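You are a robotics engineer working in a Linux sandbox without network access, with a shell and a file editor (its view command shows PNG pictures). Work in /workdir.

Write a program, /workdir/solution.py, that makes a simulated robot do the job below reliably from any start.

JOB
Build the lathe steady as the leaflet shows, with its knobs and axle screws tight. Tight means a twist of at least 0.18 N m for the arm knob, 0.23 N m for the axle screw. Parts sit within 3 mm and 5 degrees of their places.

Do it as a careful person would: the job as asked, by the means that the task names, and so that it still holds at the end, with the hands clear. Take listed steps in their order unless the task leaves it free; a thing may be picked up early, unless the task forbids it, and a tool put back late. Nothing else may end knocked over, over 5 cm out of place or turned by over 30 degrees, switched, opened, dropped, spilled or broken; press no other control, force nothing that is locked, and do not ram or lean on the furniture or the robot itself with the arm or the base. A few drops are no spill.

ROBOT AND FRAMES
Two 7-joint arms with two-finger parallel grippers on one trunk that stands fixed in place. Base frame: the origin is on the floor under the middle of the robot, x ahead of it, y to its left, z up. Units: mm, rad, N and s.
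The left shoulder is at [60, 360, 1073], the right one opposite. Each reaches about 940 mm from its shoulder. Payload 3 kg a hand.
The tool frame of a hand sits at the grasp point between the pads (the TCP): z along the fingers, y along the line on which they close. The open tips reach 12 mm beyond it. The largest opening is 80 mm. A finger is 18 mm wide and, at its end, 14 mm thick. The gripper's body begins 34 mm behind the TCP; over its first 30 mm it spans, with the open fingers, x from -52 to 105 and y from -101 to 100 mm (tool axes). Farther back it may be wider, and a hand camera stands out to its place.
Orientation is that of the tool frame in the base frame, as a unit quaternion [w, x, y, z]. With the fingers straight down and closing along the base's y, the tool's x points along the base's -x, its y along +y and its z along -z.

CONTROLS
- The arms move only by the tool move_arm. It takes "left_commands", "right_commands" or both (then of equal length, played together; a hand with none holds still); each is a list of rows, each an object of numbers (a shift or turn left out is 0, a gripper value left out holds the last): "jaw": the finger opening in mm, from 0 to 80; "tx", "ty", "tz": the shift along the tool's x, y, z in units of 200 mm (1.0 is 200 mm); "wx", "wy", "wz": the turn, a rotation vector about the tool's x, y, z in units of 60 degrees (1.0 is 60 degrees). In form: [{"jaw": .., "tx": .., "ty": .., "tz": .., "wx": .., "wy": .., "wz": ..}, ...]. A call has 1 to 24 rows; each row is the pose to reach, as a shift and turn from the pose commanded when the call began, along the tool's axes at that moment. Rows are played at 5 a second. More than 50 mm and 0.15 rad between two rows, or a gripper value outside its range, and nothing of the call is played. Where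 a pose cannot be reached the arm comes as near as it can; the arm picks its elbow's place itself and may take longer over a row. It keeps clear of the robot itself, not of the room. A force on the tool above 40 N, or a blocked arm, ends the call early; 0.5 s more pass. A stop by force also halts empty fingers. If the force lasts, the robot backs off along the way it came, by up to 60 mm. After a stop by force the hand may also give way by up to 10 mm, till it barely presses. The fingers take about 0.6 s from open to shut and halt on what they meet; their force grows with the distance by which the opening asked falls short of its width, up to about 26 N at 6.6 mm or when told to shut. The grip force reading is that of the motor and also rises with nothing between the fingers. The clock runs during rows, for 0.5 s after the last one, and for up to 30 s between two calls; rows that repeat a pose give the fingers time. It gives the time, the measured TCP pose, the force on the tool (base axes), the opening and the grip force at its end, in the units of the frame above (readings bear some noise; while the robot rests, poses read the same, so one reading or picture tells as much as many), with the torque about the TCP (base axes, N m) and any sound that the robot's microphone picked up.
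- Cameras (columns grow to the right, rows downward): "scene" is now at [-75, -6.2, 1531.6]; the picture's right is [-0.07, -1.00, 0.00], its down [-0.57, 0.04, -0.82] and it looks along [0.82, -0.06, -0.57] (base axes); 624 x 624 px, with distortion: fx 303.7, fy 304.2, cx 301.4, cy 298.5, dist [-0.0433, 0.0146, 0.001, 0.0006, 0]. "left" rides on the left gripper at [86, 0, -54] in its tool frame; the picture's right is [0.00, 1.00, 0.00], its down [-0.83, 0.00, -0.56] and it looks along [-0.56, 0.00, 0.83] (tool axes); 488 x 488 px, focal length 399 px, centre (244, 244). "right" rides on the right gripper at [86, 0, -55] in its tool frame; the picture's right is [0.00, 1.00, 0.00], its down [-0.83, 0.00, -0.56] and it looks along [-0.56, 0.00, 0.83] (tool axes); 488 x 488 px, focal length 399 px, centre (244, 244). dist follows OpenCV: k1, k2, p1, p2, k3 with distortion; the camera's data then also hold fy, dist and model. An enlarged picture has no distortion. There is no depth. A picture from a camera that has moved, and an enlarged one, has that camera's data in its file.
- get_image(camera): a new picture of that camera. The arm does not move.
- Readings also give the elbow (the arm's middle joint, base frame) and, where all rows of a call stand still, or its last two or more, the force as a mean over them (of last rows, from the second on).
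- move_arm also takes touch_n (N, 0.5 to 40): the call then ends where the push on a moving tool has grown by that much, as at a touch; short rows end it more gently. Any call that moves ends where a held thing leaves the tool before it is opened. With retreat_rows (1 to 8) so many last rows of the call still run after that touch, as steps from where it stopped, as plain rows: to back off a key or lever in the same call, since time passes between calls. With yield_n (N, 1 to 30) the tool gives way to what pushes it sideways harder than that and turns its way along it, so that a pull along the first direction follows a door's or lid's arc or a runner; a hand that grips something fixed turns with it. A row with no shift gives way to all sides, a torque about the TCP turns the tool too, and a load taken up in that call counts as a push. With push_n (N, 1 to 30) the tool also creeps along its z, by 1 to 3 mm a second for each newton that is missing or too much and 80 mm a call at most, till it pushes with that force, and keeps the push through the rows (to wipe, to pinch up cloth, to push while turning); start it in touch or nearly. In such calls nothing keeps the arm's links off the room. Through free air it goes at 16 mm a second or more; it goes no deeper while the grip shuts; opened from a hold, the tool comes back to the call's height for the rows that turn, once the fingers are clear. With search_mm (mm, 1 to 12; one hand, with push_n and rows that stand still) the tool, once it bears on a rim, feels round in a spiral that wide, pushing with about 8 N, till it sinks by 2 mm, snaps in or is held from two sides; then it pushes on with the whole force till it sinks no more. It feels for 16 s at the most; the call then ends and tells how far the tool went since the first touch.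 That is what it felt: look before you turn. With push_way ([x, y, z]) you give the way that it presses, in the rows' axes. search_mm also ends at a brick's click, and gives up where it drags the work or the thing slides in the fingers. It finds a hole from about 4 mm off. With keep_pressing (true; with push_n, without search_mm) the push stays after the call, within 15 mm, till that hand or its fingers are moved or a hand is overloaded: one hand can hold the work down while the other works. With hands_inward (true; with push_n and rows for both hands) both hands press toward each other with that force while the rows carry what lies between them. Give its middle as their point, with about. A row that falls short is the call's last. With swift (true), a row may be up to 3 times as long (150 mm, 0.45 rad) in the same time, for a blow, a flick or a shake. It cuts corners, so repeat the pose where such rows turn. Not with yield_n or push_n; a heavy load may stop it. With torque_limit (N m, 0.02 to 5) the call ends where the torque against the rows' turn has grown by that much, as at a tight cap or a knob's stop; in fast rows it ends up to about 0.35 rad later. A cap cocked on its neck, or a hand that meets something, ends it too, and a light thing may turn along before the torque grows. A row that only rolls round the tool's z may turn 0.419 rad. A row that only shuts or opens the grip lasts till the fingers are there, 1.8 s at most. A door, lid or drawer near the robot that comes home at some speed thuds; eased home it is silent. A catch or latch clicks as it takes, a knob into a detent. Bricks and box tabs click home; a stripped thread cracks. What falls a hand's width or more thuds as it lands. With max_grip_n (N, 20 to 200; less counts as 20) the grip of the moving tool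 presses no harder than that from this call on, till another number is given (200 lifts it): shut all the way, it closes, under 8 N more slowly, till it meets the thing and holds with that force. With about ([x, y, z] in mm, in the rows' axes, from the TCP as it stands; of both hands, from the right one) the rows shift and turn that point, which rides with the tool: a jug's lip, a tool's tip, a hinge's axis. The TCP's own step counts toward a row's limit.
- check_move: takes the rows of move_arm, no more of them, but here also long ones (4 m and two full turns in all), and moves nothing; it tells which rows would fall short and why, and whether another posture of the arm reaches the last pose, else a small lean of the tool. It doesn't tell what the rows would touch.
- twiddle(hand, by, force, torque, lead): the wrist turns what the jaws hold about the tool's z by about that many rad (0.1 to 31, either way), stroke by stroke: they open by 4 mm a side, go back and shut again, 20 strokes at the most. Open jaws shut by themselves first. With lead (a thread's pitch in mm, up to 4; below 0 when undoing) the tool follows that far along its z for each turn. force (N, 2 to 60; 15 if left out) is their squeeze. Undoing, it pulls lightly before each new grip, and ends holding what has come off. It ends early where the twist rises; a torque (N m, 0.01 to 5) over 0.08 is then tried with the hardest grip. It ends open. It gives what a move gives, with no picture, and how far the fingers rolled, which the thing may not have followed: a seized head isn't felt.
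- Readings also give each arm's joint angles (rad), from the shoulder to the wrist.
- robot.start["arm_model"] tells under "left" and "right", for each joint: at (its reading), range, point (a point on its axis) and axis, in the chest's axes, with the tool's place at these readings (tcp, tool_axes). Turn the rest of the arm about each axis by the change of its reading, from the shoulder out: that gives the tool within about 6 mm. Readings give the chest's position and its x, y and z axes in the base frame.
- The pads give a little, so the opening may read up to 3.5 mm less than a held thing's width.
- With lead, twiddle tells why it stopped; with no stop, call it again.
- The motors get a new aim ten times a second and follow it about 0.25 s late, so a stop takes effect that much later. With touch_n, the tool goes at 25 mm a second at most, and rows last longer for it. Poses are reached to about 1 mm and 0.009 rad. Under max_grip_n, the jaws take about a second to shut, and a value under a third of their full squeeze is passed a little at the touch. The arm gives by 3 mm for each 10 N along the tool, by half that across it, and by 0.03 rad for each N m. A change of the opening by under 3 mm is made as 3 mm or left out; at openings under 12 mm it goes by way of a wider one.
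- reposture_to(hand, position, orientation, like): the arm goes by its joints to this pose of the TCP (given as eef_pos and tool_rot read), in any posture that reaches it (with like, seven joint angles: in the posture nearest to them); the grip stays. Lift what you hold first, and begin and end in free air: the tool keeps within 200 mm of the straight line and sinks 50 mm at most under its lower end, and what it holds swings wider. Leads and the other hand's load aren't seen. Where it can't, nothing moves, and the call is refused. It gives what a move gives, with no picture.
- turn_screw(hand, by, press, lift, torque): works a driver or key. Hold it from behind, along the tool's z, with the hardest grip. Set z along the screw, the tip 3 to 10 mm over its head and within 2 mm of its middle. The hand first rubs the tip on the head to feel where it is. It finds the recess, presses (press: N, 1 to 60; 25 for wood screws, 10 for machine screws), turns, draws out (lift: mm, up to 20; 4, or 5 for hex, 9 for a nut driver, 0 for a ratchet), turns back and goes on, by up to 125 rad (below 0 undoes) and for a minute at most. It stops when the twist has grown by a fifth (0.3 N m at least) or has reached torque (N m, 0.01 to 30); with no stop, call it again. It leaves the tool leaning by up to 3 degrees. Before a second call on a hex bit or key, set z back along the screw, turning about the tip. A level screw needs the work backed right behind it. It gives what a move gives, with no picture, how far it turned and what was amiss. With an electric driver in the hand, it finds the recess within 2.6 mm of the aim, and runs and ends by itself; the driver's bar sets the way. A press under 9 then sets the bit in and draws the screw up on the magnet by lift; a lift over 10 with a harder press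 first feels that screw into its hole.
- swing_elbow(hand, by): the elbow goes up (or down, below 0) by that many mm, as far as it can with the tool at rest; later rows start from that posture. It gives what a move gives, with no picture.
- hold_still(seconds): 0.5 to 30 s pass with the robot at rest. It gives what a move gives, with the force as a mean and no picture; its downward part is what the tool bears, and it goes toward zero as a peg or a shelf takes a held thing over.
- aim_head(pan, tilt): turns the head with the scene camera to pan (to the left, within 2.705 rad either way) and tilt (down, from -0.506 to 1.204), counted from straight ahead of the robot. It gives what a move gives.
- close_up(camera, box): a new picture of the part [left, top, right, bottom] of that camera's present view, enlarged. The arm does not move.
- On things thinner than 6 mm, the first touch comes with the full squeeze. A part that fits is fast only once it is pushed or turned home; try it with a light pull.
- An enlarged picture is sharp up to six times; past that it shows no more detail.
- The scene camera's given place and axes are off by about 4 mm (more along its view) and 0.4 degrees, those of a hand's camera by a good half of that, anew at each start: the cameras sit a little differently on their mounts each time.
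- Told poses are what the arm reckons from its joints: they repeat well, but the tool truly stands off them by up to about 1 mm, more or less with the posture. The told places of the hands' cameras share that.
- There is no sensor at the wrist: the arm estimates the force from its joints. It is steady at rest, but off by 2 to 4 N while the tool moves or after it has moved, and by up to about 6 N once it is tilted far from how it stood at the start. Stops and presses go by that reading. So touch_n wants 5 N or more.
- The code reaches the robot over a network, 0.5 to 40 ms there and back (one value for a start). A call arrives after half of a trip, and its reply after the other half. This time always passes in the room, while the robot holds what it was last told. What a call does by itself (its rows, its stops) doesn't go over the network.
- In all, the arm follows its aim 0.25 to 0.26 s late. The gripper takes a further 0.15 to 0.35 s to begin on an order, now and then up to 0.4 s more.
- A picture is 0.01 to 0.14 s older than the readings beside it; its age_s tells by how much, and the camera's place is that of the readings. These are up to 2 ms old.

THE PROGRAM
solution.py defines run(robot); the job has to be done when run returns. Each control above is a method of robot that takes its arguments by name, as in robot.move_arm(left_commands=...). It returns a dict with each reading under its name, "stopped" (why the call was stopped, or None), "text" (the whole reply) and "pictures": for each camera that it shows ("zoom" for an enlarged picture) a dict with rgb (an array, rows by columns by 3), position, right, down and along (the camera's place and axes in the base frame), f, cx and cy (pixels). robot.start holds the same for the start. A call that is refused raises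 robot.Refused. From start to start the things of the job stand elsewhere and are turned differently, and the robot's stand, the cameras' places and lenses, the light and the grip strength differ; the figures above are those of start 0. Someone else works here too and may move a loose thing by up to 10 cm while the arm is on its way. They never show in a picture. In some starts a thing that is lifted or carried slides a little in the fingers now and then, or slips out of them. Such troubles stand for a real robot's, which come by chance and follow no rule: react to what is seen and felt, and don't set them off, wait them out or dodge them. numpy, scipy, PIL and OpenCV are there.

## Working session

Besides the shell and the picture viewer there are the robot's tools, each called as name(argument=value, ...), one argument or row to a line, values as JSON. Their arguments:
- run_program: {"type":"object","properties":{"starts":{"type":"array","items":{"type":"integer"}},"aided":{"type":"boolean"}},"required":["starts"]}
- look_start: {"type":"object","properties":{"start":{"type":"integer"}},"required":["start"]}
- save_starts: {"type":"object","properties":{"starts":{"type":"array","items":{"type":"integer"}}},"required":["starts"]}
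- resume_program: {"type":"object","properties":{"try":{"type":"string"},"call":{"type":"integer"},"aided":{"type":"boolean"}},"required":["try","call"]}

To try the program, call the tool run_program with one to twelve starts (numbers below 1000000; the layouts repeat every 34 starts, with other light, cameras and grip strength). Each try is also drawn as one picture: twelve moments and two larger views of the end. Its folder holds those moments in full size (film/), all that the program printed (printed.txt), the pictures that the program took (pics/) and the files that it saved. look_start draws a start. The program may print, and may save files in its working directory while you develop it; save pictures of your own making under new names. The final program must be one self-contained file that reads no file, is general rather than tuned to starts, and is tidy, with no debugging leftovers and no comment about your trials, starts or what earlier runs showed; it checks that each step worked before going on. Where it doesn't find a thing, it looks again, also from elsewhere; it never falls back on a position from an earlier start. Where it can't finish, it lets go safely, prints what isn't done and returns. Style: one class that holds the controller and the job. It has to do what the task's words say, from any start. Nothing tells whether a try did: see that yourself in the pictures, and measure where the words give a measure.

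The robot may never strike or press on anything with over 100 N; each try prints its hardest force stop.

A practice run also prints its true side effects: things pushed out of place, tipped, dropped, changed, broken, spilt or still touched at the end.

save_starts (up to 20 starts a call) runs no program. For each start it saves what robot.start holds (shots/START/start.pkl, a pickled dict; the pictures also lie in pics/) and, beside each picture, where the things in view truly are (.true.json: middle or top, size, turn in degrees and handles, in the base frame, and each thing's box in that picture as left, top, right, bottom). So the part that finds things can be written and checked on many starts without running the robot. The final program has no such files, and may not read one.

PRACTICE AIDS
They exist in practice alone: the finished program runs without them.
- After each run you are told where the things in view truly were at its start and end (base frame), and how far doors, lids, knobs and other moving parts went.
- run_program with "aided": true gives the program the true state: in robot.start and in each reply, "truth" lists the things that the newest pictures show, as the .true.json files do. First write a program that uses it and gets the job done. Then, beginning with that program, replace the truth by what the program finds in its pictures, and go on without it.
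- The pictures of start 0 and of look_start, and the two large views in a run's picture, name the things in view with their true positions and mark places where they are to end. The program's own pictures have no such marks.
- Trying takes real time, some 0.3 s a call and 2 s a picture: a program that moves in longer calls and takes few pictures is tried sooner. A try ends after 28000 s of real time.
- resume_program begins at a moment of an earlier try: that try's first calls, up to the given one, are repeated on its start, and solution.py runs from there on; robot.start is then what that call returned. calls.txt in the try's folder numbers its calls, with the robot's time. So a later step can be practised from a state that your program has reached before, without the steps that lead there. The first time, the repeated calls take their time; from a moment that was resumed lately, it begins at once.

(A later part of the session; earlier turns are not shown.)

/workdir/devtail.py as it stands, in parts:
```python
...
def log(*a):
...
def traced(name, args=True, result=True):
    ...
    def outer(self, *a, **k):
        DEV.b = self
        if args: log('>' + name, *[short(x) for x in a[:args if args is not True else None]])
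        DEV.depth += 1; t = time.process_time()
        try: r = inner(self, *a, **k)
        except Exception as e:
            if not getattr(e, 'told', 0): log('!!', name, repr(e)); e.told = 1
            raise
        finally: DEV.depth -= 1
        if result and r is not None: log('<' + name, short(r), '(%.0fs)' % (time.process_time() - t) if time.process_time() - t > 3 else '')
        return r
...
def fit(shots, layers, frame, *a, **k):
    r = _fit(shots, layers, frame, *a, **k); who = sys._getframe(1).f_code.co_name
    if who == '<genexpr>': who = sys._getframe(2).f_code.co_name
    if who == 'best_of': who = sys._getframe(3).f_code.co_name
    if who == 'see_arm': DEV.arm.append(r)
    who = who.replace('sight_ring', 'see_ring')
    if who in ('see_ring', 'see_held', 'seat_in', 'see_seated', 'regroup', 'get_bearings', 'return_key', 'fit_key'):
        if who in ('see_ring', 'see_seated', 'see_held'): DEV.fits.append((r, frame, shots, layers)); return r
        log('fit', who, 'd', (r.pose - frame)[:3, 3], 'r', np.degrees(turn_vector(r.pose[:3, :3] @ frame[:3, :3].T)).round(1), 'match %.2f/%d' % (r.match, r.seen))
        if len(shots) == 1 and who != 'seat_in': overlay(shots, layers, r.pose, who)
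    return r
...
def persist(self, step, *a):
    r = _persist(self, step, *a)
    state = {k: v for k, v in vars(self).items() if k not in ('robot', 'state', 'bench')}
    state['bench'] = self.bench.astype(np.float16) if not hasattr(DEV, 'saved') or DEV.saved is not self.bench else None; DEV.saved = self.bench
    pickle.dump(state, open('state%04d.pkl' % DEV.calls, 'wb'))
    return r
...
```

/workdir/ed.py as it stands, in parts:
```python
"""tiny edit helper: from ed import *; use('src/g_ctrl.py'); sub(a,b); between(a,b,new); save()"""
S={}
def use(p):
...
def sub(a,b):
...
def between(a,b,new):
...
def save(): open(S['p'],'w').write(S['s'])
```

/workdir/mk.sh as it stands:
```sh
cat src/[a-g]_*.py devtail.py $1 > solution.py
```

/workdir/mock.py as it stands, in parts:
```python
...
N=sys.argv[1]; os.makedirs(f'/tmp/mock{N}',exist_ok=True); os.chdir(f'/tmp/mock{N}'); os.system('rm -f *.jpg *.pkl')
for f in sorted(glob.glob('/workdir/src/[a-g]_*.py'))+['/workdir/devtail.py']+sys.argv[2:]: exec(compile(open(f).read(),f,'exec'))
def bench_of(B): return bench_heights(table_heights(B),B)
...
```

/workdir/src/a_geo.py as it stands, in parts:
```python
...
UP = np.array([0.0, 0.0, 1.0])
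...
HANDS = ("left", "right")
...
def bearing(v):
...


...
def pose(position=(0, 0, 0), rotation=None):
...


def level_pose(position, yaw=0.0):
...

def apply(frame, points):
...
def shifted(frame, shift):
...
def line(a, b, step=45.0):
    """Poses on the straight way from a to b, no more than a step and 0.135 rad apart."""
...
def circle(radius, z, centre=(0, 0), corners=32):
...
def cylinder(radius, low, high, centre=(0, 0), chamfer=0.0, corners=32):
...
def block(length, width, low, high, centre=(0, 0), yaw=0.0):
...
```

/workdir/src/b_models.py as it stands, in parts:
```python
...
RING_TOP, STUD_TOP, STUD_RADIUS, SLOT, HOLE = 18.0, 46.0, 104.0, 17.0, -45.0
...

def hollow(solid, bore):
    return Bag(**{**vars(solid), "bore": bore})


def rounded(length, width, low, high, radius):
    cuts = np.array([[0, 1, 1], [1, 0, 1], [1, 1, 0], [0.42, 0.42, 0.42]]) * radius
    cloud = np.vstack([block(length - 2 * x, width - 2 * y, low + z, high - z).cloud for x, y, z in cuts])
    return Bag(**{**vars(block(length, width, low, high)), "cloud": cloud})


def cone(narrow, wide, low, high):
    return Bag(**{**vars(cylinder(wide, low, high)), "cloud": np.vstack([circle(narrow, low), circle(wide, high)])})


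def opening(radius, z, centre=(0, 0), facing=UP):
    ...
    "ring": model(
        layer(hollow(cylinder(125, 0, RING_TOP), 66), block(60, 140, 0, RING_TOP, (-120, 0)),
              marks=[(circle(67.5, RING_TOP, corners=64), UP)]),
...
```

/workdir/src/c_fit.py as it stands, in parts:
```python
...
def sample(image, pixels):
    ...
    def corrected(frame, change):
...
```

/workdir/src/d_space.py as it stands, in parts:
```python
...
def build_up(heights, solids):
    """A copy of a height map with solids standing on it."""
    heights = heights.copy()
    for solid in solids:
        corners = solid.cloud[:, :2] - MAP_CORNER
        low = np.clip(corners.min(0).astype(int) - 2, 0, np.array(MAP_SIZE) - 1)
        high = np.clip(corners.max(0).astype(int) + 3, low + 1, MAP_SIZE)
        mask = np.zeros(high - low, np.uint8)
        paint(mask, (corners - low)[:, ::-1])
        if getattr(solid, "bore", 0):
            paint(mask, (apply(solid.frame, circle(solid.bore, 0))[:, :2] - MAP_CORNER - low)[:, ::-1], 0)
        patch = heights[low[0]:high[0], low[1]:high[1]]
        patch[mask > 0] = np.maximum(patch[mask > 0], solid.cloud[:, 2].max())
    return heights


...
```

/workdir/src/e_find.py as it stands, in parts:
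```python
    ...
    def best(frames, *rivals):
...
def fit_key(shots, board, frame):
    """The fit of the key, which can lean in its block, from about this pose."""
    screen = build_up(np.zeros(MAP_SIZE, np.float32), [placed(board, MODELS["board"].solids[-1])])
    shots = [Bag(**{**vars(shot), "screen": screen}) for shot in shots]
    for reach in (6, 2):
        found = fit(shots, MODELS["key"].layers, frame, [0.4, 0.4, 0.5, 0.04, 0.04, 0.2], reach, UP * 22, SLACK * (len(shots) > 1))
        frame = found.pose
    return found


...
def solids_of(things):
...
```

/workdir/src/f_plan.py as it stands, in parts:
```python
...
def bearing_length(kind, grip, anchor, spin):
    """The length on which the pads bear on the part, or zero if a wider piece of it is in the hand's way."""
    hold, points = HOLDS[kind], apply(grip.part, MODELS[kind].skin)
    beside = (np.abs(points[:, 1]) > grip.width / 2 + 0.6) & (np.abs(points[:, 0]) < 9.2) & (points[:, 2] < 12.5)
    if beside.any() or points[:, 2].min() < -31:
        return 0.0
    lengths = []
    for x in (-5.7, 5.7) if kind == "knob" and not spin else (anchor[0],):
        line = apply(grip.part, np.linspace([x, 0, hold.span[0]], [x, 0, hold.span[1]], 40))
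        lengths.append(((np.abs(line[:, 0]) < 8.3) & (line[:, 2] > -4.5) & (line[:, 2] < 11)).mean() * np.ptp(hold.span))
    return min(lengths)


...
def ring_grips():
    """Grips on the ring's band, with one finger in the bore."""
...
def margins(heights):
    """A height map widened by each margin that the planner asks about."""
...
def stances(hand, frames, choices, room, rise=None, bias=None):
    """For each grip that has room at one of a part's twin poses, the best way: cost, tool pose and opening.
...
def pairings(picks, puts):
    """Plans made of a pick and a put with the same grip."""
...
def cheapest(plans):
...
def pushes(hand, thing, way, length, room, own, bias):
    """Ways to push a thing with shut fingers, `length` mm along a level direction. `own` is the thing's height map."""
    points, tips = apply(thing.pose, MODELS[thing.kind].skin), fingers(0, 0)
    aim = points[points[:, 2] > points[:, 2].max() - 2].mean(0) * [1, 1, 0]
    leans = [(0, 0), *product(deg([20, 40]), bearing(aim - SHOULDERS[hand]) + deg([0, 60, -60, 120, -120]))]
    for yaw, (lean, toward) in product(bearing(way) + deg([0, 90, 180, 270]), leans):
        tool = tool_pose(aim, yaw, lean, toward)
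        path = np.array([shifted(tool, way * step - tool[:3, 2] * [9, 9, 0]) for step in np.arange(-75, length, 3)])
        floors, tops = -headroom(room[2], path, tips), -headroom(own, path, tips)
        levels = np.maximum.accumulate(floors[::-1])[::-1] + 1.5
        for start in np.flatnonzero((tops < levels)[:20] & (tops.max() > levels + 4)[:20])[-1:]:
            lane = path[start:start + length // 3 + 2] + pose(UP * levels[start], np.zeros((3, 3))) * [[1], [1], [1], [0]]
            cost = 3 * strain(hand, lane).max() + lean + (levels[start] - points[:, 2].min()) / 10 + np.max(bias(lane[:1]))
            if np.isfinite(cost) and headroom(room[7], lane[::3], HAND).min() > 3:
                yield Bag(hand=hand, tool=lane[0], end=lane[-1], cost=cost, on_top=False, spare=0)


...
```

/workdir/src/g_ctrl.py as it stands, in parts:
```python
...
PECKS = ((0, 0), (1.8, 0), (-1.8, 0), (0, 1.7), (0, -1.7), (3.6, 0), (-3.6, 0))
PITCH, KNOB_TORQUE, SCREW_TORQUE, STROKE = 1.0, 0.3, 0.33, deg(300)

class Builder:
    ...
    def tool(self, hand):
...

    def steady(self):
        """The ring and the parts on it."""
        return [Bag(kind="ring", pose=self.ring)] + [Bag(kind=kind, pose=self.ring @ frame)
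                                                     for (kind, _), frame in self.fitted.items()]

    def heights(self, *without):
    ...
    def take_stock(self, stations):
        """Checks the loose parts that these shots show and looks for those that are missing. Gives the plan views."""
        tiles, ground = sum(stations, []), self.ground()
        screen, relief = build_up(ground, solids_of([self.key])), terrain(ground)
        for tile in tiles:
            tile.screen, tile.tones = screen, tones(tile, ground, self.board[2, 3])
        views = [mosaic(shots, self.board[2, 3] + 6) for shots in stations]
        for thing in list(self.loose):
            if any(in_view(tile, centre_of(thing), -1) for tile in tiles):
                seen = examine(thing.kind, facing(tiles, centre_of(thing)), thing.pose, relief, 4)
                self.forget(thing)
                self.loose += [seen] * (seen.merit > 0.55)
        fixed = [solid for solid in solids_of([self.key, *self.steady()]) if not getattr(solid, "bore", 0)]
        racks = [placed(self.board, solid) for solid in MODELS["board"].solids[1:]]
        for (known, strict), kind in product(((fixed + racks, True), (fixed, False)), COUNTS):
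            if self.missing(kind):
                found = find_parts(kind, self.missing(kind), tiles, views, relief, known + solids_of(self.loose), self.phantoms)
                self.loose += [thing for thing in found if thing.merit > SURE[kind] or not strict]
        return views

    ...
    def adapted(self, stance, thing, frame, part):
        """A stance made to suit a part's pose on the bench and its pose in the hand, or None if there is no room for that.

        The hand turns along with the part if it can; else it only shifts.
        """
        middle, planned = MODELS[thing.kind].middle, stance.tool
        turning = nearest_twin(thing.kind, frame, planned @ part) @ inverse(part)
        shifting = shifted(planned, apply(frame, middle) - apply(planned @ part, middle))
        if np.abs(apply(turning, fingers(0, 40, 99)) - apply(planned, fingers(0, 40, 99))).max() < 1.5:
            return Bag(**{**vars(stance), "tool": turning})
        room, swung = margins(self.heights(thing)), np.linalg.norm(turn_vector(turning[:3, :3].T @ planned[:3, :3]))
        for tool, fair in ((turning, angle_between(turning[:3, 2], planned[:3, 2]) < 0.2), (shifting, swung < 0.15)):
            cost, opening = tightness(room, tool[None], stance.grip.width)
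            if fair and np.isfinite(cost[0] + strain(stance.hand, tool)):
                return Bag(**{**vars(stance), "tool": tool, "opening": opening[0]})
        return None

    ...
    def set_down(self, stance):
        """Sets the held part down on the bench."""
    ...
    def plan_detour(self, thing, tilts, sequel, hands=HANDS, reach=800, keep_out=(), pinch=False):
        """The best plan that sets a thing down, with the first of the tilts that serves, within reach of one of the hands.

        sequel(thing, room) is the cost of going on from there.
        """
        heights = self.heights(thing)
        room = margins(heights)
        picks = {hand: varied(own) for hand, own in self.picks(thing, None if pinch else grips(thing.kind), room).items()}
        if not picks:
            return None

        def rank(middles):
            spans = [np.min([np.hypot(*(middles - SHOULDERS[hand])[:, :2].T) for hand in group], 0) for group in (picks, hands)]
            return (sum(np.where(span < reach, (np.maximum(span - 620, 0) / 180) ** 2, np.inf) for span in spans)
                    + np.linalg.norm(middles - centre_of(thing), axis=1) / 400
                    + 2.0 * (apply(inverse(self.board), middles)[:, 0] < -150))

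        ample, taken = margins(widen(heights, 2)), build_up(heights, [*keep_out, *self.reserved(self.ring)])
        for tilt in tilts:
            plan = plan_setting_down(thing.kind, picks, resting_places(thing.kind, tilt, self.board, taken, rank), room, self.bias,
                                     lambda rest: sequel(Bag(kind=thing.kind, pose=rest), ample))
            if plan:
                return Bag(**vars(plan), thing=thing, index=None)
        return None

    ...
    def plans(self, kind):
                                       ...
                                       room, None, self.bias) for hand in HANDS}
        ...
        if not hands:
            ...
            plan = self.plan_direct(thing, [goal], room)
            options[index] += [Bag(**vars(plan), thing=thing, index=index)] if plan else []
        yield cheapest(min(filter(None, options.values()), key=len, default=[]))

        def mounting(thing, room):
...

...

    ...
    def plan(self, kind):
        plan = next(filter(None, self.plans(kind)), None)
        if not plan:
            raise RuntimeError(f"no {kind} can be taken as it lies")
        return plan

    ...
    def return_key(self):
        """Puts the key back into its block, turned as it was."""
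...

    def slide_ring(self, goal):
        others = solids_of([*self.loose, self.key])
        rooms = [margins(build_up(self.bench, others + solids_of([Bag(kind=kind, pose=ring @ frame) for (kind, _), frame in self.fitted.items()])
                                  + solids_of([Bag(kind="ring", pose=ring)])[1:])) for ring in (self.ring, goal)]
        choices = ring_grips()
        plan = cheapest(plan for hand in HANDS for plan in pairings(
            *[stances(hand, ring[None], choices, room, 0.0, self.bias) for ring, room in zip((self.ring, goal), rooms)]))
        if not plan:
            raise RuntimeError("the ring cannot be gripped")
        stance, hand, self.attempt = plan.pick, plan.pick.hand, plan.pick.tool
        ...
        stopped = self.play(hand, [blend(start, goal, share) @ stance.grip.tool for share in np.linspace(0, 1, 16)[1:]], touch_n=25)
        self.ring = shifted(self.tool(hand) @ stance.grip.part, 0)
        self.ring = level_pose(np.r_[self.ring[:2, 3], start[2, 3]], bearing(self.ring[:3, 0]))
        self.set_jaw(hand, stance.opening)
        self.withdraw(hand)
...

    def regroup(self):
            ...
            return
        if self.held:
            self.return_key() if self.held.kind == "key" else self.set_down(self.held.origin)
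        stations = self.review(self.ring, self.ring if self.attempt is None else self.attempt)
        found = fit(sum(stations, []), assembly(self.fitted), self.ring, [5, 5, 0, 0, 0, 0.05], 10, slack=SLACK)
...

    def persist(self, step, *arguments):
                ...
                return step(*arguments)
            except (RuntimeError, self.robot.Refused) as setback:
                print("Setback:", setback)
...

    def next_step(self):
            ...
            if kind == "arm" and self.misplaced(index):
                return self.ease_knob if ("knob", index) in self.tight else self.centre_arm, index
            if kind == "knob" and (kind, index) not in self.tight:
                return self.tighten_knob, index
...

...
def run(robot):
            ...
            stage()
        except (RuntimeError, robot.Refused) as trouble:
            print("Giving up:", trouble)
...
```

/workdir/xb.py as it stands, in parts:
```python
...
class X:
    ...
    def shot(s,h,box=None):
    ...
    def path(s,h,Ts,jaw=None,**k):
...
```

```bash
cd /workdir; cat src/a_geo.py src/c_fit.py
```

```text
"""Builds the lathe steady shown on the leaflet with a two-armed robot.

Units are mm, rad, N and s. A pose is a 4 x 4 matrix; a part's own z axis
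points up when the part is mounted, and its origin lies on its lowest face.
"""
from functools import cache
from itertools import product
from types import SimpleNamespace as Bag

import cv2
import numpy as np
from scipy.optimize import least_squares
from scipy.spatial.transform import Rotation

deg = np.radians
UP = np.array([0.0, 0.0, 1.0])
FINGERS_DOWN = np.diag([-1.0, 1.0, -1.0])
HANDS = ("left", "right")


# ---------------------------------------------------------------- poses

def unit(v):
    v = np.asarray(v, float)
    return v / (np.linalg.norm(v) + 1e-12)


def units(vectors):
    return vectors / (np.linalg.norm(vectors, axis=-1, keepdims=True) + 1e-9)


def ramp(values, low, high):
    return np.clip((values - low) / (high - low), 0, 1)


def turn(vector):
    """Rotation matrix of a rotation vector."""
    return cv2.Rodrigues(np.asarray(vector, float))[0]


def turn_vector(matrix):
    return Rotation.from_matrix(matrix).as_rotvec()


def heading(angle):
    return np.array([np.cos(angle), np.sin(angle), 0.0])


def bearing(v):
    return float(np.arctan2(v[1], v[0]))


def wrap(angle, period=2 * np.pi):
    return (angle + period / 2) % period - period / 2


def angle_between(a, b):
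    return float(np.arccos(np.clip(unit(a) @ unit(b), -1, 1)))


def pose(position=(0, 0, 0), rotation=None):
    result = np.eye(4)
    result[:3, 3] = position
    if rotation is not None:
        result[:3, :3] = rotation
    return result


def level_pose(position, yaw=0.0):
    return pose(position, turn(UP * yaw))


def apply(frame, points):
    return np.asarray(points, float) @ frame[:3, :3].T + frame[:3, 3]


def inverse(frame):
    return pose(-frame[:3, :3].T @ frame[:3, 3], frame[:3, :3].T)


def shifted(frame, shift):
    return pose(frame[:3, 3] + shift, frame[:3, :3])


def turned(frame, vector, about):
    """The frame turned by a rotation vector about a point."""
    rotation = turn(vector)
    return pose(about + rotation @ (frame[:3, 3] - about), rotation @ frame[:3, :3])


def swing(a, b):
    """Rotation vector of the shortest turn from direction a to direction b."""
    axis = np.cross(a, b)
    if np.linalg.norm(axis) < 1e-9:
        axis = np.cross(a, [0.6, 0.8, 0.1])
    return unit(axis) * angle_between(a, b)


def blend(a, b, share):
    """The pose that lies a share of the way from a to b."""
    spin = turn_vector(b[:3, :3] @ a[:3, :3].T)
    return pose(a[:3, 3] + share * (b[:3, 3] - a[:3, 3]), turn(spin * share) @ a[:3, :3])


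def line(a, b, step=45.0):
    """Poses on the straight way from a to b, no more than a step and 0.135 rad apart."""
    way = inverse(a) @ b
    count = int(np.ceil(max(np.linalg.norm(way[:3, 3]) / step, np.linalg.norm(turn_vector(way[:3, :3])) / 0.135, 1)))
    return [blend(a, b, row / count) for row in range(1, count + 1)]


def tool_pose(position, yaw, lean=0.0, toward=0.0):
    """Fingers down with the camera on the side of yaw + pi, then leaned so
    that the fingers point a little toward the bearing `toward`."""
    tip = turn(np.cross(heading(toward), UP) * lean)
    return pose(position, tip @ turn(UP * yaw) @ FINGERS_DOWN)


# ---------------------------------------------------------------- solids

def circle(radius, z, centre=(0, 0), corners=32):
    a = np.arange(corners) * 2 * np.pi / corners
    return np.c_[centre[0] + radius * np.cos(a), centre[1] + radius * np.sin(a), np.full(corners, float(z))]


def rectangle(length, width, z, centre=(0, 0)):
    signs = np.array([[1, 1], [-1, 1], [-1, -1], [1, -1]])
    return np.c_[signs * [length / 2, width / 2] + centre, np.full(4, float(z))]


def cylinder(radius, low, high, centre=(0, 0), chamfer=0.0, corners=32):
    rings = [(radius - chamfer, low), (radius, low + chamfer), (radius, high - chamfer), (radius - chamfer, high)]
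    cloud = np.vstack([circle(r, z, centre, corners) for r, z in rings[:None if chamfer else 0] or rings[1:3]])
    return Bag(round=True, frame=pose([*centre, (low + high) / 2]), cloud=cloud, bore=0.0,
               half=np.array([radius, radius, (high - low) / 2]))


def block(length, width, low, high, centre=(0, 0), yaw=0.0):
    frame = level_pose([*centre, (low + high) / 2], yaw)
    half = np.array([length, width, high - low]) / 2
    cloud = apply(frame, np.vstack([rectangle(length, width, z) for z in (-half[2], half[2])]))
    return Bag(round=False, frame=frame, cloud=cloud, half=half)


def placed(frame, solid):
    return Bag(**{**vars(solid), "frame": frame @ solid.frame, "cloud": apply(frame, solid.cloud)})


def shell(low, high, spacing):
    """Points on the surface of a box."""
    axes = [np.linspace(a, b, int(np.ceil((b - a) / spacing)) + 1) for a, b in zip(low, high)]
    points = np.stack(np.meshgrid(*axes), -1).reshape(-1, 3)
    return points[(np.isclose(points, low) | np.isclose(points, high)).any(1)]


def skin(solid, spacing=None):
    """Points on the surface of a solid."""
    points = shell(-solid.half, solid.half, spacing or max(3.0, solid.half.max() / 12))
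    if solid.round:
        across = np.abs(points[:, :2]).max(1) / (np.hypot(*points[:, :2].T) + 1e-9)
        points[:, :2] *= across[:, None]
    return apply(solid.frame, points)


def layer(*solids, dark=False, marks=(), mute=False):
    """Solids of one colour. Marks are the outlines of openings: (polygon, direction that it faces).

    A mute layer has no outline of its own; it only hides those beneath it.
    """
    return Bag(solids=solids, dark=dark, marks=marks, mute=mute)


# ---------------------------------------------------------------- pictures

def project(shot, points):
    local = (np.asarray(points, float) - shot.frame[:3, 3]) @ shot.frame[:3, :3]
    return local[..., :2] / np.maximum(local[..., 2:], 1e-3) * shot.f + shot.centre


def unproject(shot, pixels, z):
    """Where the rays through pixels meet the level z."""
    flat = (np.asarray(pixels, float) - shot.centre) / shot.f
    rays = np.concatenate([flat, np.ones_like(flat[..., :1])], -1) @ shot.frame[:3, :3].T
    return shot.frame[:3, 3] + rays * (z - shot.frame[2, 3]) / np.minimum(rays[..., 2:], -1e-3)


def scale_at(shot, point):
    """Pixels per mm at a point."""
    return shot.f / max((point - shot.frame[:3, 3]) @ shot.frame[:3, 2], 1.0)


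def sample(image, pixels):
    pixels = np.asarray(pixels, np.float32)
    return cv2.remap(image, pixels[..., 0], pixels[..., 1], cv2.INTER_LINEAR, borderMode=cv2.BORDER_REPLICATE)


def hull(pixels):
    """Indices of the convex hull, running so that (dy, -dx) points outward."""
    return cv2.convexHull(pixels.astype(np.float32), returnPoints=False)[:, 0]


def depth_inside(polygon, pixels):
    """How far pixels lie inside a convex polygon."""
    along = np.roll(polygon, -1, 0) - polygon
    outward = along[:, ::-1] * [1, -1] / (np.hypot(*along.T)[:, None] + 1e-9)
    return ((polygon * outward).sum(1) - pixels @ outward.T).min(1)


def paint(mask, pixels, value=1):
    corners = cv2.convexHull(np.round(np.clip(pixels, -3e3, 3e3) * 16).astype(np.int32))
    cv2.fillConvexPoly(mask, corners, value, cv2.LINE_8, 4)


def trace(points, pixels, spacing):
    """Evenly spaced samples of a closed outline: points, pixels and outward normals."""
    along = np.roll(pixels, -1, 0) - pixels
    lengths = np.hypot(*along.T) + 1e-9
    ends = np.cumsum(lengths)
    steps = np.linspace(0, ends[-1], int(np.clip(ends[-1] / spacing, 8, 400)), endpoint=False) + 0.01
    edge = np.minimum(np.searchsorted(ends, steps), len(ends) - 1)
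    share = (1 - (ends[edge] - steps) / lengths[edge])[:, None]
    spots = points[edge] + share * (np.roll(points, -1, 0) - points)[edge]
    return spots, pixels[edge] + share * along[edge], along[edge][:, ::-1] * [1, -1] / lengths[edge, None]


def in_view(shot, points, border=3):
    """Which points lie inside the picture and behind none of its blinds (the fingers and what they hold)."""
    pixels = project(shot, points)
    seen = ((pixels > border) & (pixels < shot.size - 1 - border)).all(-1)
    for solid in shot.blinds:
        back = inverse(solid.frame)
        eye = apply(back, shot.frame[:3, 3])
        rays = apply(back, points) - eye + 1e-9
        near, far = np.sort([(-solid.half - eye) / rays, (solid.half - eye) / rays], 0)
        seen &= near.max(-1) > np.minimum(far.min(-1), 0.995)
    return seen


def in_sight(shot, points):
    """Which points are in view and not behind the shot's screen of heights."""
    seen = in_view(shot, points)
    if shot.screen is not None:
        rays = points[seen, None] + units(shot.frame[:3, 3] - points[seen])[:, None] * np.arange(4, 130, 5)[:, None]
        seen[seen] = (rays[..., 2] > height_at(shot.screen, rays) - 2).all(1)
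    return seen


def outline(shot, layers, frame, spacing, focus=None):
    """The visible outline of a model: points (in its frame), normals (in the picture), dark inside or not."""
    eye = apply(inverse(frame), shot.frame[:3, 3])
    covers, found = [], []
    for part in reversed(layers):
        loops = [(solid.cloud, part.dark) for solid in part.solids]
        loops += [(points, True) for points, facing in part.marks if unit(eye - points[0]) @ facing > 0.25]
        shapes = []
        for points, _ in loops:
            pixels = project(shot, apply(frame, points))
            order = hull(pixels)
            shapes.append((points[order], pixels[order]))
        bodies = [pixels for _, pixels in shapes[:len(part.solids)]]
        for index, (points, corners) in enumerate([] if part.mute else shapes):
            spots, pixels, normals = trace(points, corners, spacing)
            seen = np.ones(len(spots), bool)
            for other in covers:
                seen &= depth_inside(other, pixels) < -2.0
            if index < len(bodies):
                for other in bodies[:index] + bodies[index + 1:]:
                    seen &= depth_inside(other, pixels) < -0.3
            found.append(np.c_[spots, normals, np.full(len(spots), loops[index][1])][seen])
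        covers += bodies
    found = np.vstack(found)
    if focus is not None:
        found = found[np.hypot(*(found[:, :2] - focus[:2]).T) < focus[2]]
    found = found[in_sight(shot, apply(frame, found[:, :3]))]
    return found[:, :3], found[:, 3:5], found[:, 5] > 0


def edge_strength(step, dark):
    """Strength of colour steps (outside minus inside); around a dark thing only a rise counts."""
    return np.where(dark, np.maximum(step.mean(-1), 0), np.sqrt((step ** 2).mean(-1)))


def find_edges(shot, pixels, normals, dark, reach):
    """Offset along each normal, and strength, of the best edge within reach."""
    stride = max(0.5, reach / 8)
    width = max(2, int(round(0.8 / stride)))
    count = int(np.ceil(reach / stride)) + 1
    offsets = np.arange(-count - width, count + width + 1) * stride
    line = pixels[:, None] + offsets[:, None] * normals[:, None]
    across = normals[:, None, ::-1] * [1, -1] * max(1.0, stride)
    profile = sum(sample(shot.image, line + k * across) for k in (-1, 0, 1)) / 3
    profile = cv2.blur(profile, (3, 1))
    strength = edge_strength(profile[:, 2 * width:] - profile[:, :-2 * width], dark[:, None])
    offsets = offsets[width:-width]
    before, here, after = strength[:, :-2], strength[:, 1:-1], strength[:, 2:]
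    merit = np.sqrt(here) * ((here >= before) & (here > after)) * np.exp(-0.7 * (offsets[1:-1] / reach) ** 2)
    rows, best = np.arange(len(pixels)), merit.argmax(1)
    a, b, c = before[rows, best], here[rows, best], after[rows, best]
    fine = np.clip(0.5 * (a - c) / np.minimum(a - 2 * b + c, -1e-6), -0.5, 0.5)
    gloom = 1 + 30 / (10 + profile.mean((1, 2)))
    return offsets[best + 1] + fine * stride, b * gloom * (merit[rows, best] > 0)


def best_shift(shot, pixels, normals, dark, reach):
    """The shift in the picture, within reach, that lays an outline best on edges."""
    stride = max(1.0, reach / 9)
    grid = np.arange(-9, 10) * stride
    shifts = np.stack(np.meshgrid(grid, grid), -1).reshape(-1, 2)
    shifts = shifts[np.hypot(*shifts.T) <= reach + 0.01]
    few = slice(None, None, max(1, len(pixels) // 150))
    spots, span = pixels[few] + shifts[:, None], normals[few] * max(1.5, stride)
    strength = edge_strength(sample(shot.image, spots + span) - sample(shot.image, spots - span), dark[few])
    merit = (strength / (strength + 20)).mean(1) * (1 - 0.1 * (np.hypot(*shifts.T) / reach) ** 2)
    return shifts[merit.argmax()]


def level_guesses(shot, layers, frame, pivot, count=4):
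    """The poses, shifted on the level and turned about a pivot, that lay a model's outline best on edges."""
    points, normals, dark = outline(shot, layers, frame, 6)
    if len(points) < 8:
        return []
    few, grid = slice(None, None, max(1, len(points) // 200)), np.arange(-24, 25, 3)
    shifts, span, guesses = np.array(list(product(grid, grid, [0]))), normals[few] * 2.5 * scale_at(shot, frame[:3, 3]), []
    for spun in (turned(frame, UP * angle, pivot) for angle in deg(np.arange(-28, 29, 2))):
        spots = project(shot, apply(spun, points[few]) + shifts[:, None])
        strength = edge_strength(sample(shot.image, spots + span) - sample(shot.image, spots - span), dark[few])
        merit = (strength / (strength + 20)).mean(1)
        guesses.append((merit.max(), shifted(spun, shifts[merit.argmax()])))
    return [guess for _, guess in sorted(guesses, key=lambda guess: -guess[0])[:count]]


def fit(shots, layers, frame, doubt, reach, middle=(0, 0, 0), slack=0.0, focus=None):
    """Lays a model on the edges of pictures, starting from a pose.

    doubt holds the standard deviations of that pose (shifts along and turns
    about the base axes), reach how far (mm) the outline may have to move, and
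    slack how far (mm) each picture may be off against the others. With a focus
    (x, y, radius) only that much of the model counts.
    """
    start, nudges = frame, np.zeros((len(shots), 2))
    prior = np.diag(np.maximum(np.r_[doubt, np.full(nudges.size, slack)], 1e-5) ** -2.0)
    result = Bag(pose=frame, match=0.0, pairs=[], seen=0)
    for stage, share in enumerate((1.0, 0.45, 0.45, 0.25, 0.12, 0.0, 0.0)):
        centre = apply(frame, middle)
        rows, misses, weights, widths, hits, result.pairs = [], [], [], [], [], []
        for index, shot in enumerate(shots):
            scale = scale_at(shot, centre)
            points, normals, dark = outline(shot, layers, frame, max(3.0, 0.8 * scale), focus)
            if len(points) < 8:
                continue
            world = apply(frame, points)
            pixels = project(shot, world) + nudges[index] * scale
            span = max(2.0, 0.35 * scale, share * reach * scale)
            if stage == 0:
                offsets = normals @ best_shift(shot, pixels, normals, dark, span)
                strength = np.full(len(points), 30.0)
            else:
                offsets, strength = find_edges(shot, pixels, normals, dark, span)
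            depth = (world - shot.frame[:3, 3]) @ shot.frame[:3, 2]
            slope = np.c_[normals * shot.f, -((pixels - shot.centre) * normals).sum(1)] / depth[:, None]
            slope = slope @ shot.frame[:3, :3].T
            own = np.kron(np.eye(len(shots))[index], normals * scale)
            noise = max(0.5, 0.12 * scale, 0.3 * span if stage else 0) * np.sqrt(max(1, len(points) / 40))
            sure = strength ** 2 / (strength ** 2 + 8 ** 2)
            rows.append(np.c_[slope, np.cross(world - centre, slope) * (stage > 0), own] / noise)
            misses.append(offsets / noise)
            weights.append(sure)
            widths.append(np.full(len(points), (0.4 if stage else 9) * span / noise))
            hits.append(sure * (np.abs(offsets) < max(1.2, 0.3 * scale)))
            result.pairs.append((shot, points, pixels + offsets[:, None] * normals, normals, sure))
        if not rows:
            return Bag(pose=start, match=0.0, pairs=[], seen=0)
        rows, misses, weights, widths, hits = map(np.concatenate, (rows, misses, weights, widths, hits))
        gone = np.r_[centre - apply(start, middle), turn_vector(frame[:3, :3] @ start[:3, :3].T), nudges.ravel()]
        step = np.zeros(len(gone))
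        for _ in range(4):
            weight = weights / (1 + ((misses - rows @ step) / widths) ** 2) ** 2
            step = np.linalg.solve(rows.T @ (rows * weight[:, None]) + prior, rows.T @ (weight * misses) - prior @ gone)
        frame, nudges = shifted(turned(frame, step[3:6], centre), step[:3]), nudges + step[6:].reshape(-1, 2)
        result.pose, result.match, result.seen = frame, float(hits.mean()), len(hits)
    return result


def best_of(fits):
    return max(fits, key=lambda found: found.match)


def pad_edges(shot, mount):
    """The borders between each white finger and its dark pad: points (tool frame), pixels, normals, weights."""
    shot, found = Bag(**{**vars(shot), "frame": mount}), []
    for side in (1, -1):
        lines = np.array([np.linspace([8.5, 9.4, -3], [8.5, 9.4, 5], 9), np.linspace([6, 8, -6.1], [-5, 8, -6.1], 9)])
        lines = (lines + [0, shot.jaw / 2, 0]) * [1, side, 1]
        pixels = project(shot, lines)
        along = pixels[:, -1] - pixels[:, 0]
        normals = np.repeat(side * along[:, ::-1] * [1, -1] / np.hypot(*along.T)[:, None], 9, 0)
        pixels, dark = pixels.reshape(-1, 2), np.ones(18, bool)
        for reach in (30, 6):
            pixels = pixels + best_shift(shot, pixels, normals, dark, reach)
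        offsets, strength = find_edges(shot, pixels, normals, dark, 3)
        found.append((lines.reshape(-1, 3), pixels + offsets[:, None] * normals, normals, (strength > 25) * 1.0))
    return found


def calibrate(fits, mount):
    """The camera's true pose on the hand, from fits of the ring at rest and from the pads in those pictures."""
    pairs = [found.pairs[0] for found in fits]
    pads = [edges for shot, *_ in pairs for edges in pad_edges(shot, mount)]

    def corrected(frame, change):
        return frame @ pose(change[:3], turn(change[3:] / 1000))

    def misses(change):
        camera, ring = corrected(mount, change[:6]), corrected(fits[0].pose, change[6:])
        sets = [(inverse(shot.tool) @ ring, points, pixels, normals, sure * np.sqrt(40 / len(sure)))
                for shot, points, pixels, normals, sure in pairs] + [(np.eye(4), *edges) for edges in pads]
        lens = Bag(frame=camera, f=pairs[0][0].f, centre=pairs[0][0].centre)
        return np.concatenate([((project(lens, apply(frame, points)) - pixels) * normals).sum(1) * weights
                               for frame, points, pixels, normals, weights in sets] + [change[:3] / 6, change[3:6] / 12])

    best = least_squares(misses, np.zeros(12), loss="cauchy", f_scale=0.7)
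    return Bag(mount=corrected(mount, best.x[:6]), ring=corrected(fits[0].pose, best.x[6:]), error=np.median(np.abs(best.fun)))
```

```bash
cd /workdir; cat > /tmp/e.py <<'EOF'
from ed import *
use('src/a_geo.py')
sub('''    rings = [(radius - chamfer, low), (radius, low + chamfer), (radius, high - chamfer), (radius - chamfer, high)]
    cloud = np.vstack([circle(r, z, centre, corners) for r, z in rings[:None if chamfer else 0] or rings[1:3]])
''','''    rings = [(radius - chamfer, low), (radius, low + chamfer), (radius, high - chamfer), (radius - chamfer, high)]
    cloud = np.vstack([circle(r, z, centre, corners) for r, z in (rings if chamfer else rings[1:3])])
''')
sub('''    return Bag(round=False, frame=frame, cloud=cloud, half=half)
''','''    return Bag(round=False, frame=frame, cloud=cloud, bore=0.0, half=half)


def changed(bag, **changes):
    """A copy with some values replaced."""
    return Bag(**{**vars(bag), **changes})
''')
sub('''Bag(**{**vars(solid), "frame": frame @ solid.frame, "cloud": apply(frame, solid.cloud)})''','changed(solid, frame=frame @ solid.frame, cloud=apply(frame, solid.cloud))')
save()
use('src/b_models.py')
sub('''def hollow(solid, bore):
    return Bag(**{**vars(solid), "bore": bore})


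''','')
sub('hollow(cylinder(125, 0, RING_TOP), 66)','changed(cylinder(125, 0, RING_TOP), bore=66)')
sub('Bag(**{**vars(block(length, width, low, high)), "cloud": cloud})','changed(block(length, width, low, high), cloud=cloud)')
sub('Bag(**{**vars(cylinder(wide, low, high)), "cloud": np.vstack([circle(narrow, low), circle(wide, high)])})','changed(cylinder(wide, low, high), cloud=np.vstack([circle(narrow, low), circle(wide, high)]))')
save()
use('src/c_fit.py')
sub('Bag(**{**vars(shot), "frame": mount})','changed(shot, frame=mount)')
sub('''    best = least_squares(misses, np.zeros(12), loss="cauchy", f_scale=0.7)
    return Bag(mount=corrected(mount, best.x[:6]), ring=corrected(fits[0].pose, best.x[6:]), error=np.median(np.abs(best.fun)))
''','''    best = least_squares(misses, np.zeros(12), loss="cauchy", f_scale=0.7).x
    return Bag(mount=corrected(mount, best[:6]), ring=corrected(fits[0].pose, best[6:]))
''')
sub('''    line = pixels[:, None] + offsets[:, None] * normals[:, None]
''','''    spots = pixels[:, None] + offsets[:, None] * normals[:, None]
''')
sub('sample(shot.image, line + k * across)','sample(shot.image, spots + k * across)')
save()
use('src/d_space.py')
sub('if getattr(solid, "bore", 0):','if solid.bore:')
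save()
use('src/e_find.py')
sub('Bag(**{**vars(shot), "screen": screen})','changed(shot, screen=screen)')
save()
use('src/f_plan.py')
sub('''        line = apply(grip.part, np.linspace([x, 0, hold.span[0]], [x, 0, hold.span[1]], 40))
        lengths.append(((np.abs(line[:, 0]) < 8.3) & (line[:, 2] > -4.5) & (line[:, 2] < 11)).mean() * np.ptp(hold.span))
''','''        edge = apply(grip.part, np.linspace([x, 0, hold.span[0]], [x, 0, hold.span[1]], 40))
        lengths.append(((np.abs(edge[:, 0]) < 8.3) & (edge[:, 2] > -4.5) & (edge[:, 2] < 11)).mean() * np.ptp(hold.span))
''')
sub('''            lane = path[start:start + length // 3 + 2] + pose(UP * levels[start], np.zeros((3, 3))) * [[1], [1], [1], [0]]
''','''            lane = np.array([shifted(frame, UP * levels[start]) for frame in path[start:start + length // 3 + 2]])
''')
save()
use('src/g_ctrl.py')
sub('if not getattr(solid, "bore", 0)]','if not solid.bore]')
sub('Bag(**{**vars(stance), "tool": turning})','changed(stance, tool=turning)')
sub('Bag(**{**vars(stance), "tool": tool, "opening": opening[0]})','changed(stance, tool=tool, opening=opening[0])')
sub('Bag(**vars(plan), thing=thing, index=None)','changed(plan, thing=thing, index=None)')
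sub('[Bag(**vars(plan), thing=thing, index=index)]','[changed(plan, thing=thing, index=index)]')
sub('''    def steady(self):
        """The ring and the parts on it."""
        return [Bag(kind="ring", pose=self.ring)] + [Bag(kind=kind, pose=self.ring @ frame)
                                                     for (kind, _), frame in self.fitted.items()]
''','''    def steady(self, ring=None):
        """The ring and the parts on it, where they are or with the ring in another pose."""
        ring = self.ring if ring is None else ring
        return [Bag(kind="ring", pose=ring)] + [Bag(kind=kind, pose=ring @ frame) for (kind, _), frame in self.fitted.items()]
''')
between('    def slide_ring(self, goal):','        if not plan:\n            raise RuntimeError("the ring cannot','''    def slide_ring(self, goal):
        """Draws the ring over the mat to a pose, gripping it by its band."""
        def ways(hand, ring):
            _, *around = solids_of([*self.steady(ring), *self.loose, self.key])
            return stances(hand, ring[None], choices, margins(build_up(self.bench, around)), 0.0, self.bias)

        choices = ring_grips()
        plan = cheapest(plan for hand in HANDS for plan in pairings(ways(hand, self.ring), ways(hand, goal)))
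''')
sub('''        self.ring = shifted(self.tool(hand) @ stance.grip.part, 0)
        self.ring = level_pose(np.r_[self.ring[:2, 3], start[2, 3]], bearing(self.ring[:3, 0]))
''','''        end = self.tool(hand) @ stance.grip.part
        self.ring = level_pose(np.r_[end[:2, 3], start[2, 3]], bearing(end[:3, 0]))
''')
sub('''        if self.held:
            self.return_key() if self.held.kind == "key" else self.set_down(self.held.origin)
''','''        if self.held and self.held.kind == "key":
            self.return_key()
        elif self.held:
            self.set_down(self.held.origin)
''')
sub('''                return self.ease_knob if ("knob", index) in self.tight else self.centre_arm, index
''','''                return (self.ease_knob if ("knob", index) in self.tight else self.centre_arm), index
''')
sub('''            except (RuntimeError, self.robot.Refused) as setback:''','''            except (*SETBACKS, self.robot.Refused) as setback:''')
sub('''        except (RuntimeError, robot.Refused) as trouble:''','''        except (*SETBACKS, robot.Refused) as trouble:''')
sub('''PITCH, KNOB_TORQUE''','''SETBACKS = (RuntimeError, ValueError, LookupError, cv2.error)
PITCH, KNOB_TORQUE''')
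save()
use('devtail.py')
sub("('robot', 'state', 'bench')","('robot', 'state', 'bench', 'table')")
sub("if not getattr(e, 'told', 0): log('!!', name, repr(e)); e.told = 1","if not getattr(e, 'told', 0): log('!!', name, repr(e), '' if type(e) is RuntimeError else traceback.format_exc()); e.told = 1")
sub("'regroup', 'get_bearings',","'regroup', 'fit_board',")
save()
EOF
PYTHONPATH=. python3 /tmp/e.py; cat src/[a-g]_*.py > /tmp/final.py; awk 'length>130' /tmp/final.py | wc -l; awk 'length>120' /tmp/final.py | wc -l; python3 - <<'EOF'
import ast,re
s=open('/tmp/final.py').read(); t=ast.parse(s)
names=[n.name for n in ast.walk(t) if isinstance(n,ast.FunctionDef)]
for n in t.body:
    if isinstance(n,ast.Assign):
        names+=[x.id for tg in n.targets for x in ast.walk(tg) if isinstance(x,ast.Name)]
for n in names:
    if len(re.findall(r'\b'+n+r'\b',s))<2: print('unused',n)
EOF
./plansims.sh 2000 2001 2002 2006 3001 3002 | cut -c1-200; ./mocks.sh 2002 2006
```

```text
11
61
unused __init__
2000.pkl ok 5s slide ar wa kn kn ax ax
2006.pkl ok 10s wa slide ar wa kn ax ax ax sc
2001.pkl ok 13s wa slide ar wa kn kn ax ax PINCH wh sc sc sc
3001.pkl ok 11s wa slide ar ar wa kn kn ax ax PINCH wh sc sc
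2002.pkl ok 10s slide ar wa kn kn ax sc PINCH sc sc
3002.pkl ok 13s slide ar wa kn PINCH tight-knob:16 kn kn ax sc PINCH sc sc
== 2002 relays 7
 676 1071.6   MOCK COLLISION -0.9 [ 632.7 -306.8  765.1] yaw31 lean25>31
 774 1391.3 END undone [] real 81 cpu 80
== 2006 relays 8
 797 1407.5 END undone [] real 78 cpu 76
```

```bash
cd /workdir; ./mk.sh; python3 -c "import ast;ast.parse(open('solution.py').read())"; tail -3 solution.py
```

```text
    except Exception: log(traceback.format_exc()); raise
    finally:
        log('END undone', DEV.b.undone(), 'real %.0f' % (time.time() - DEV.t0), 'cpu %.0f' % time.process_time())
```

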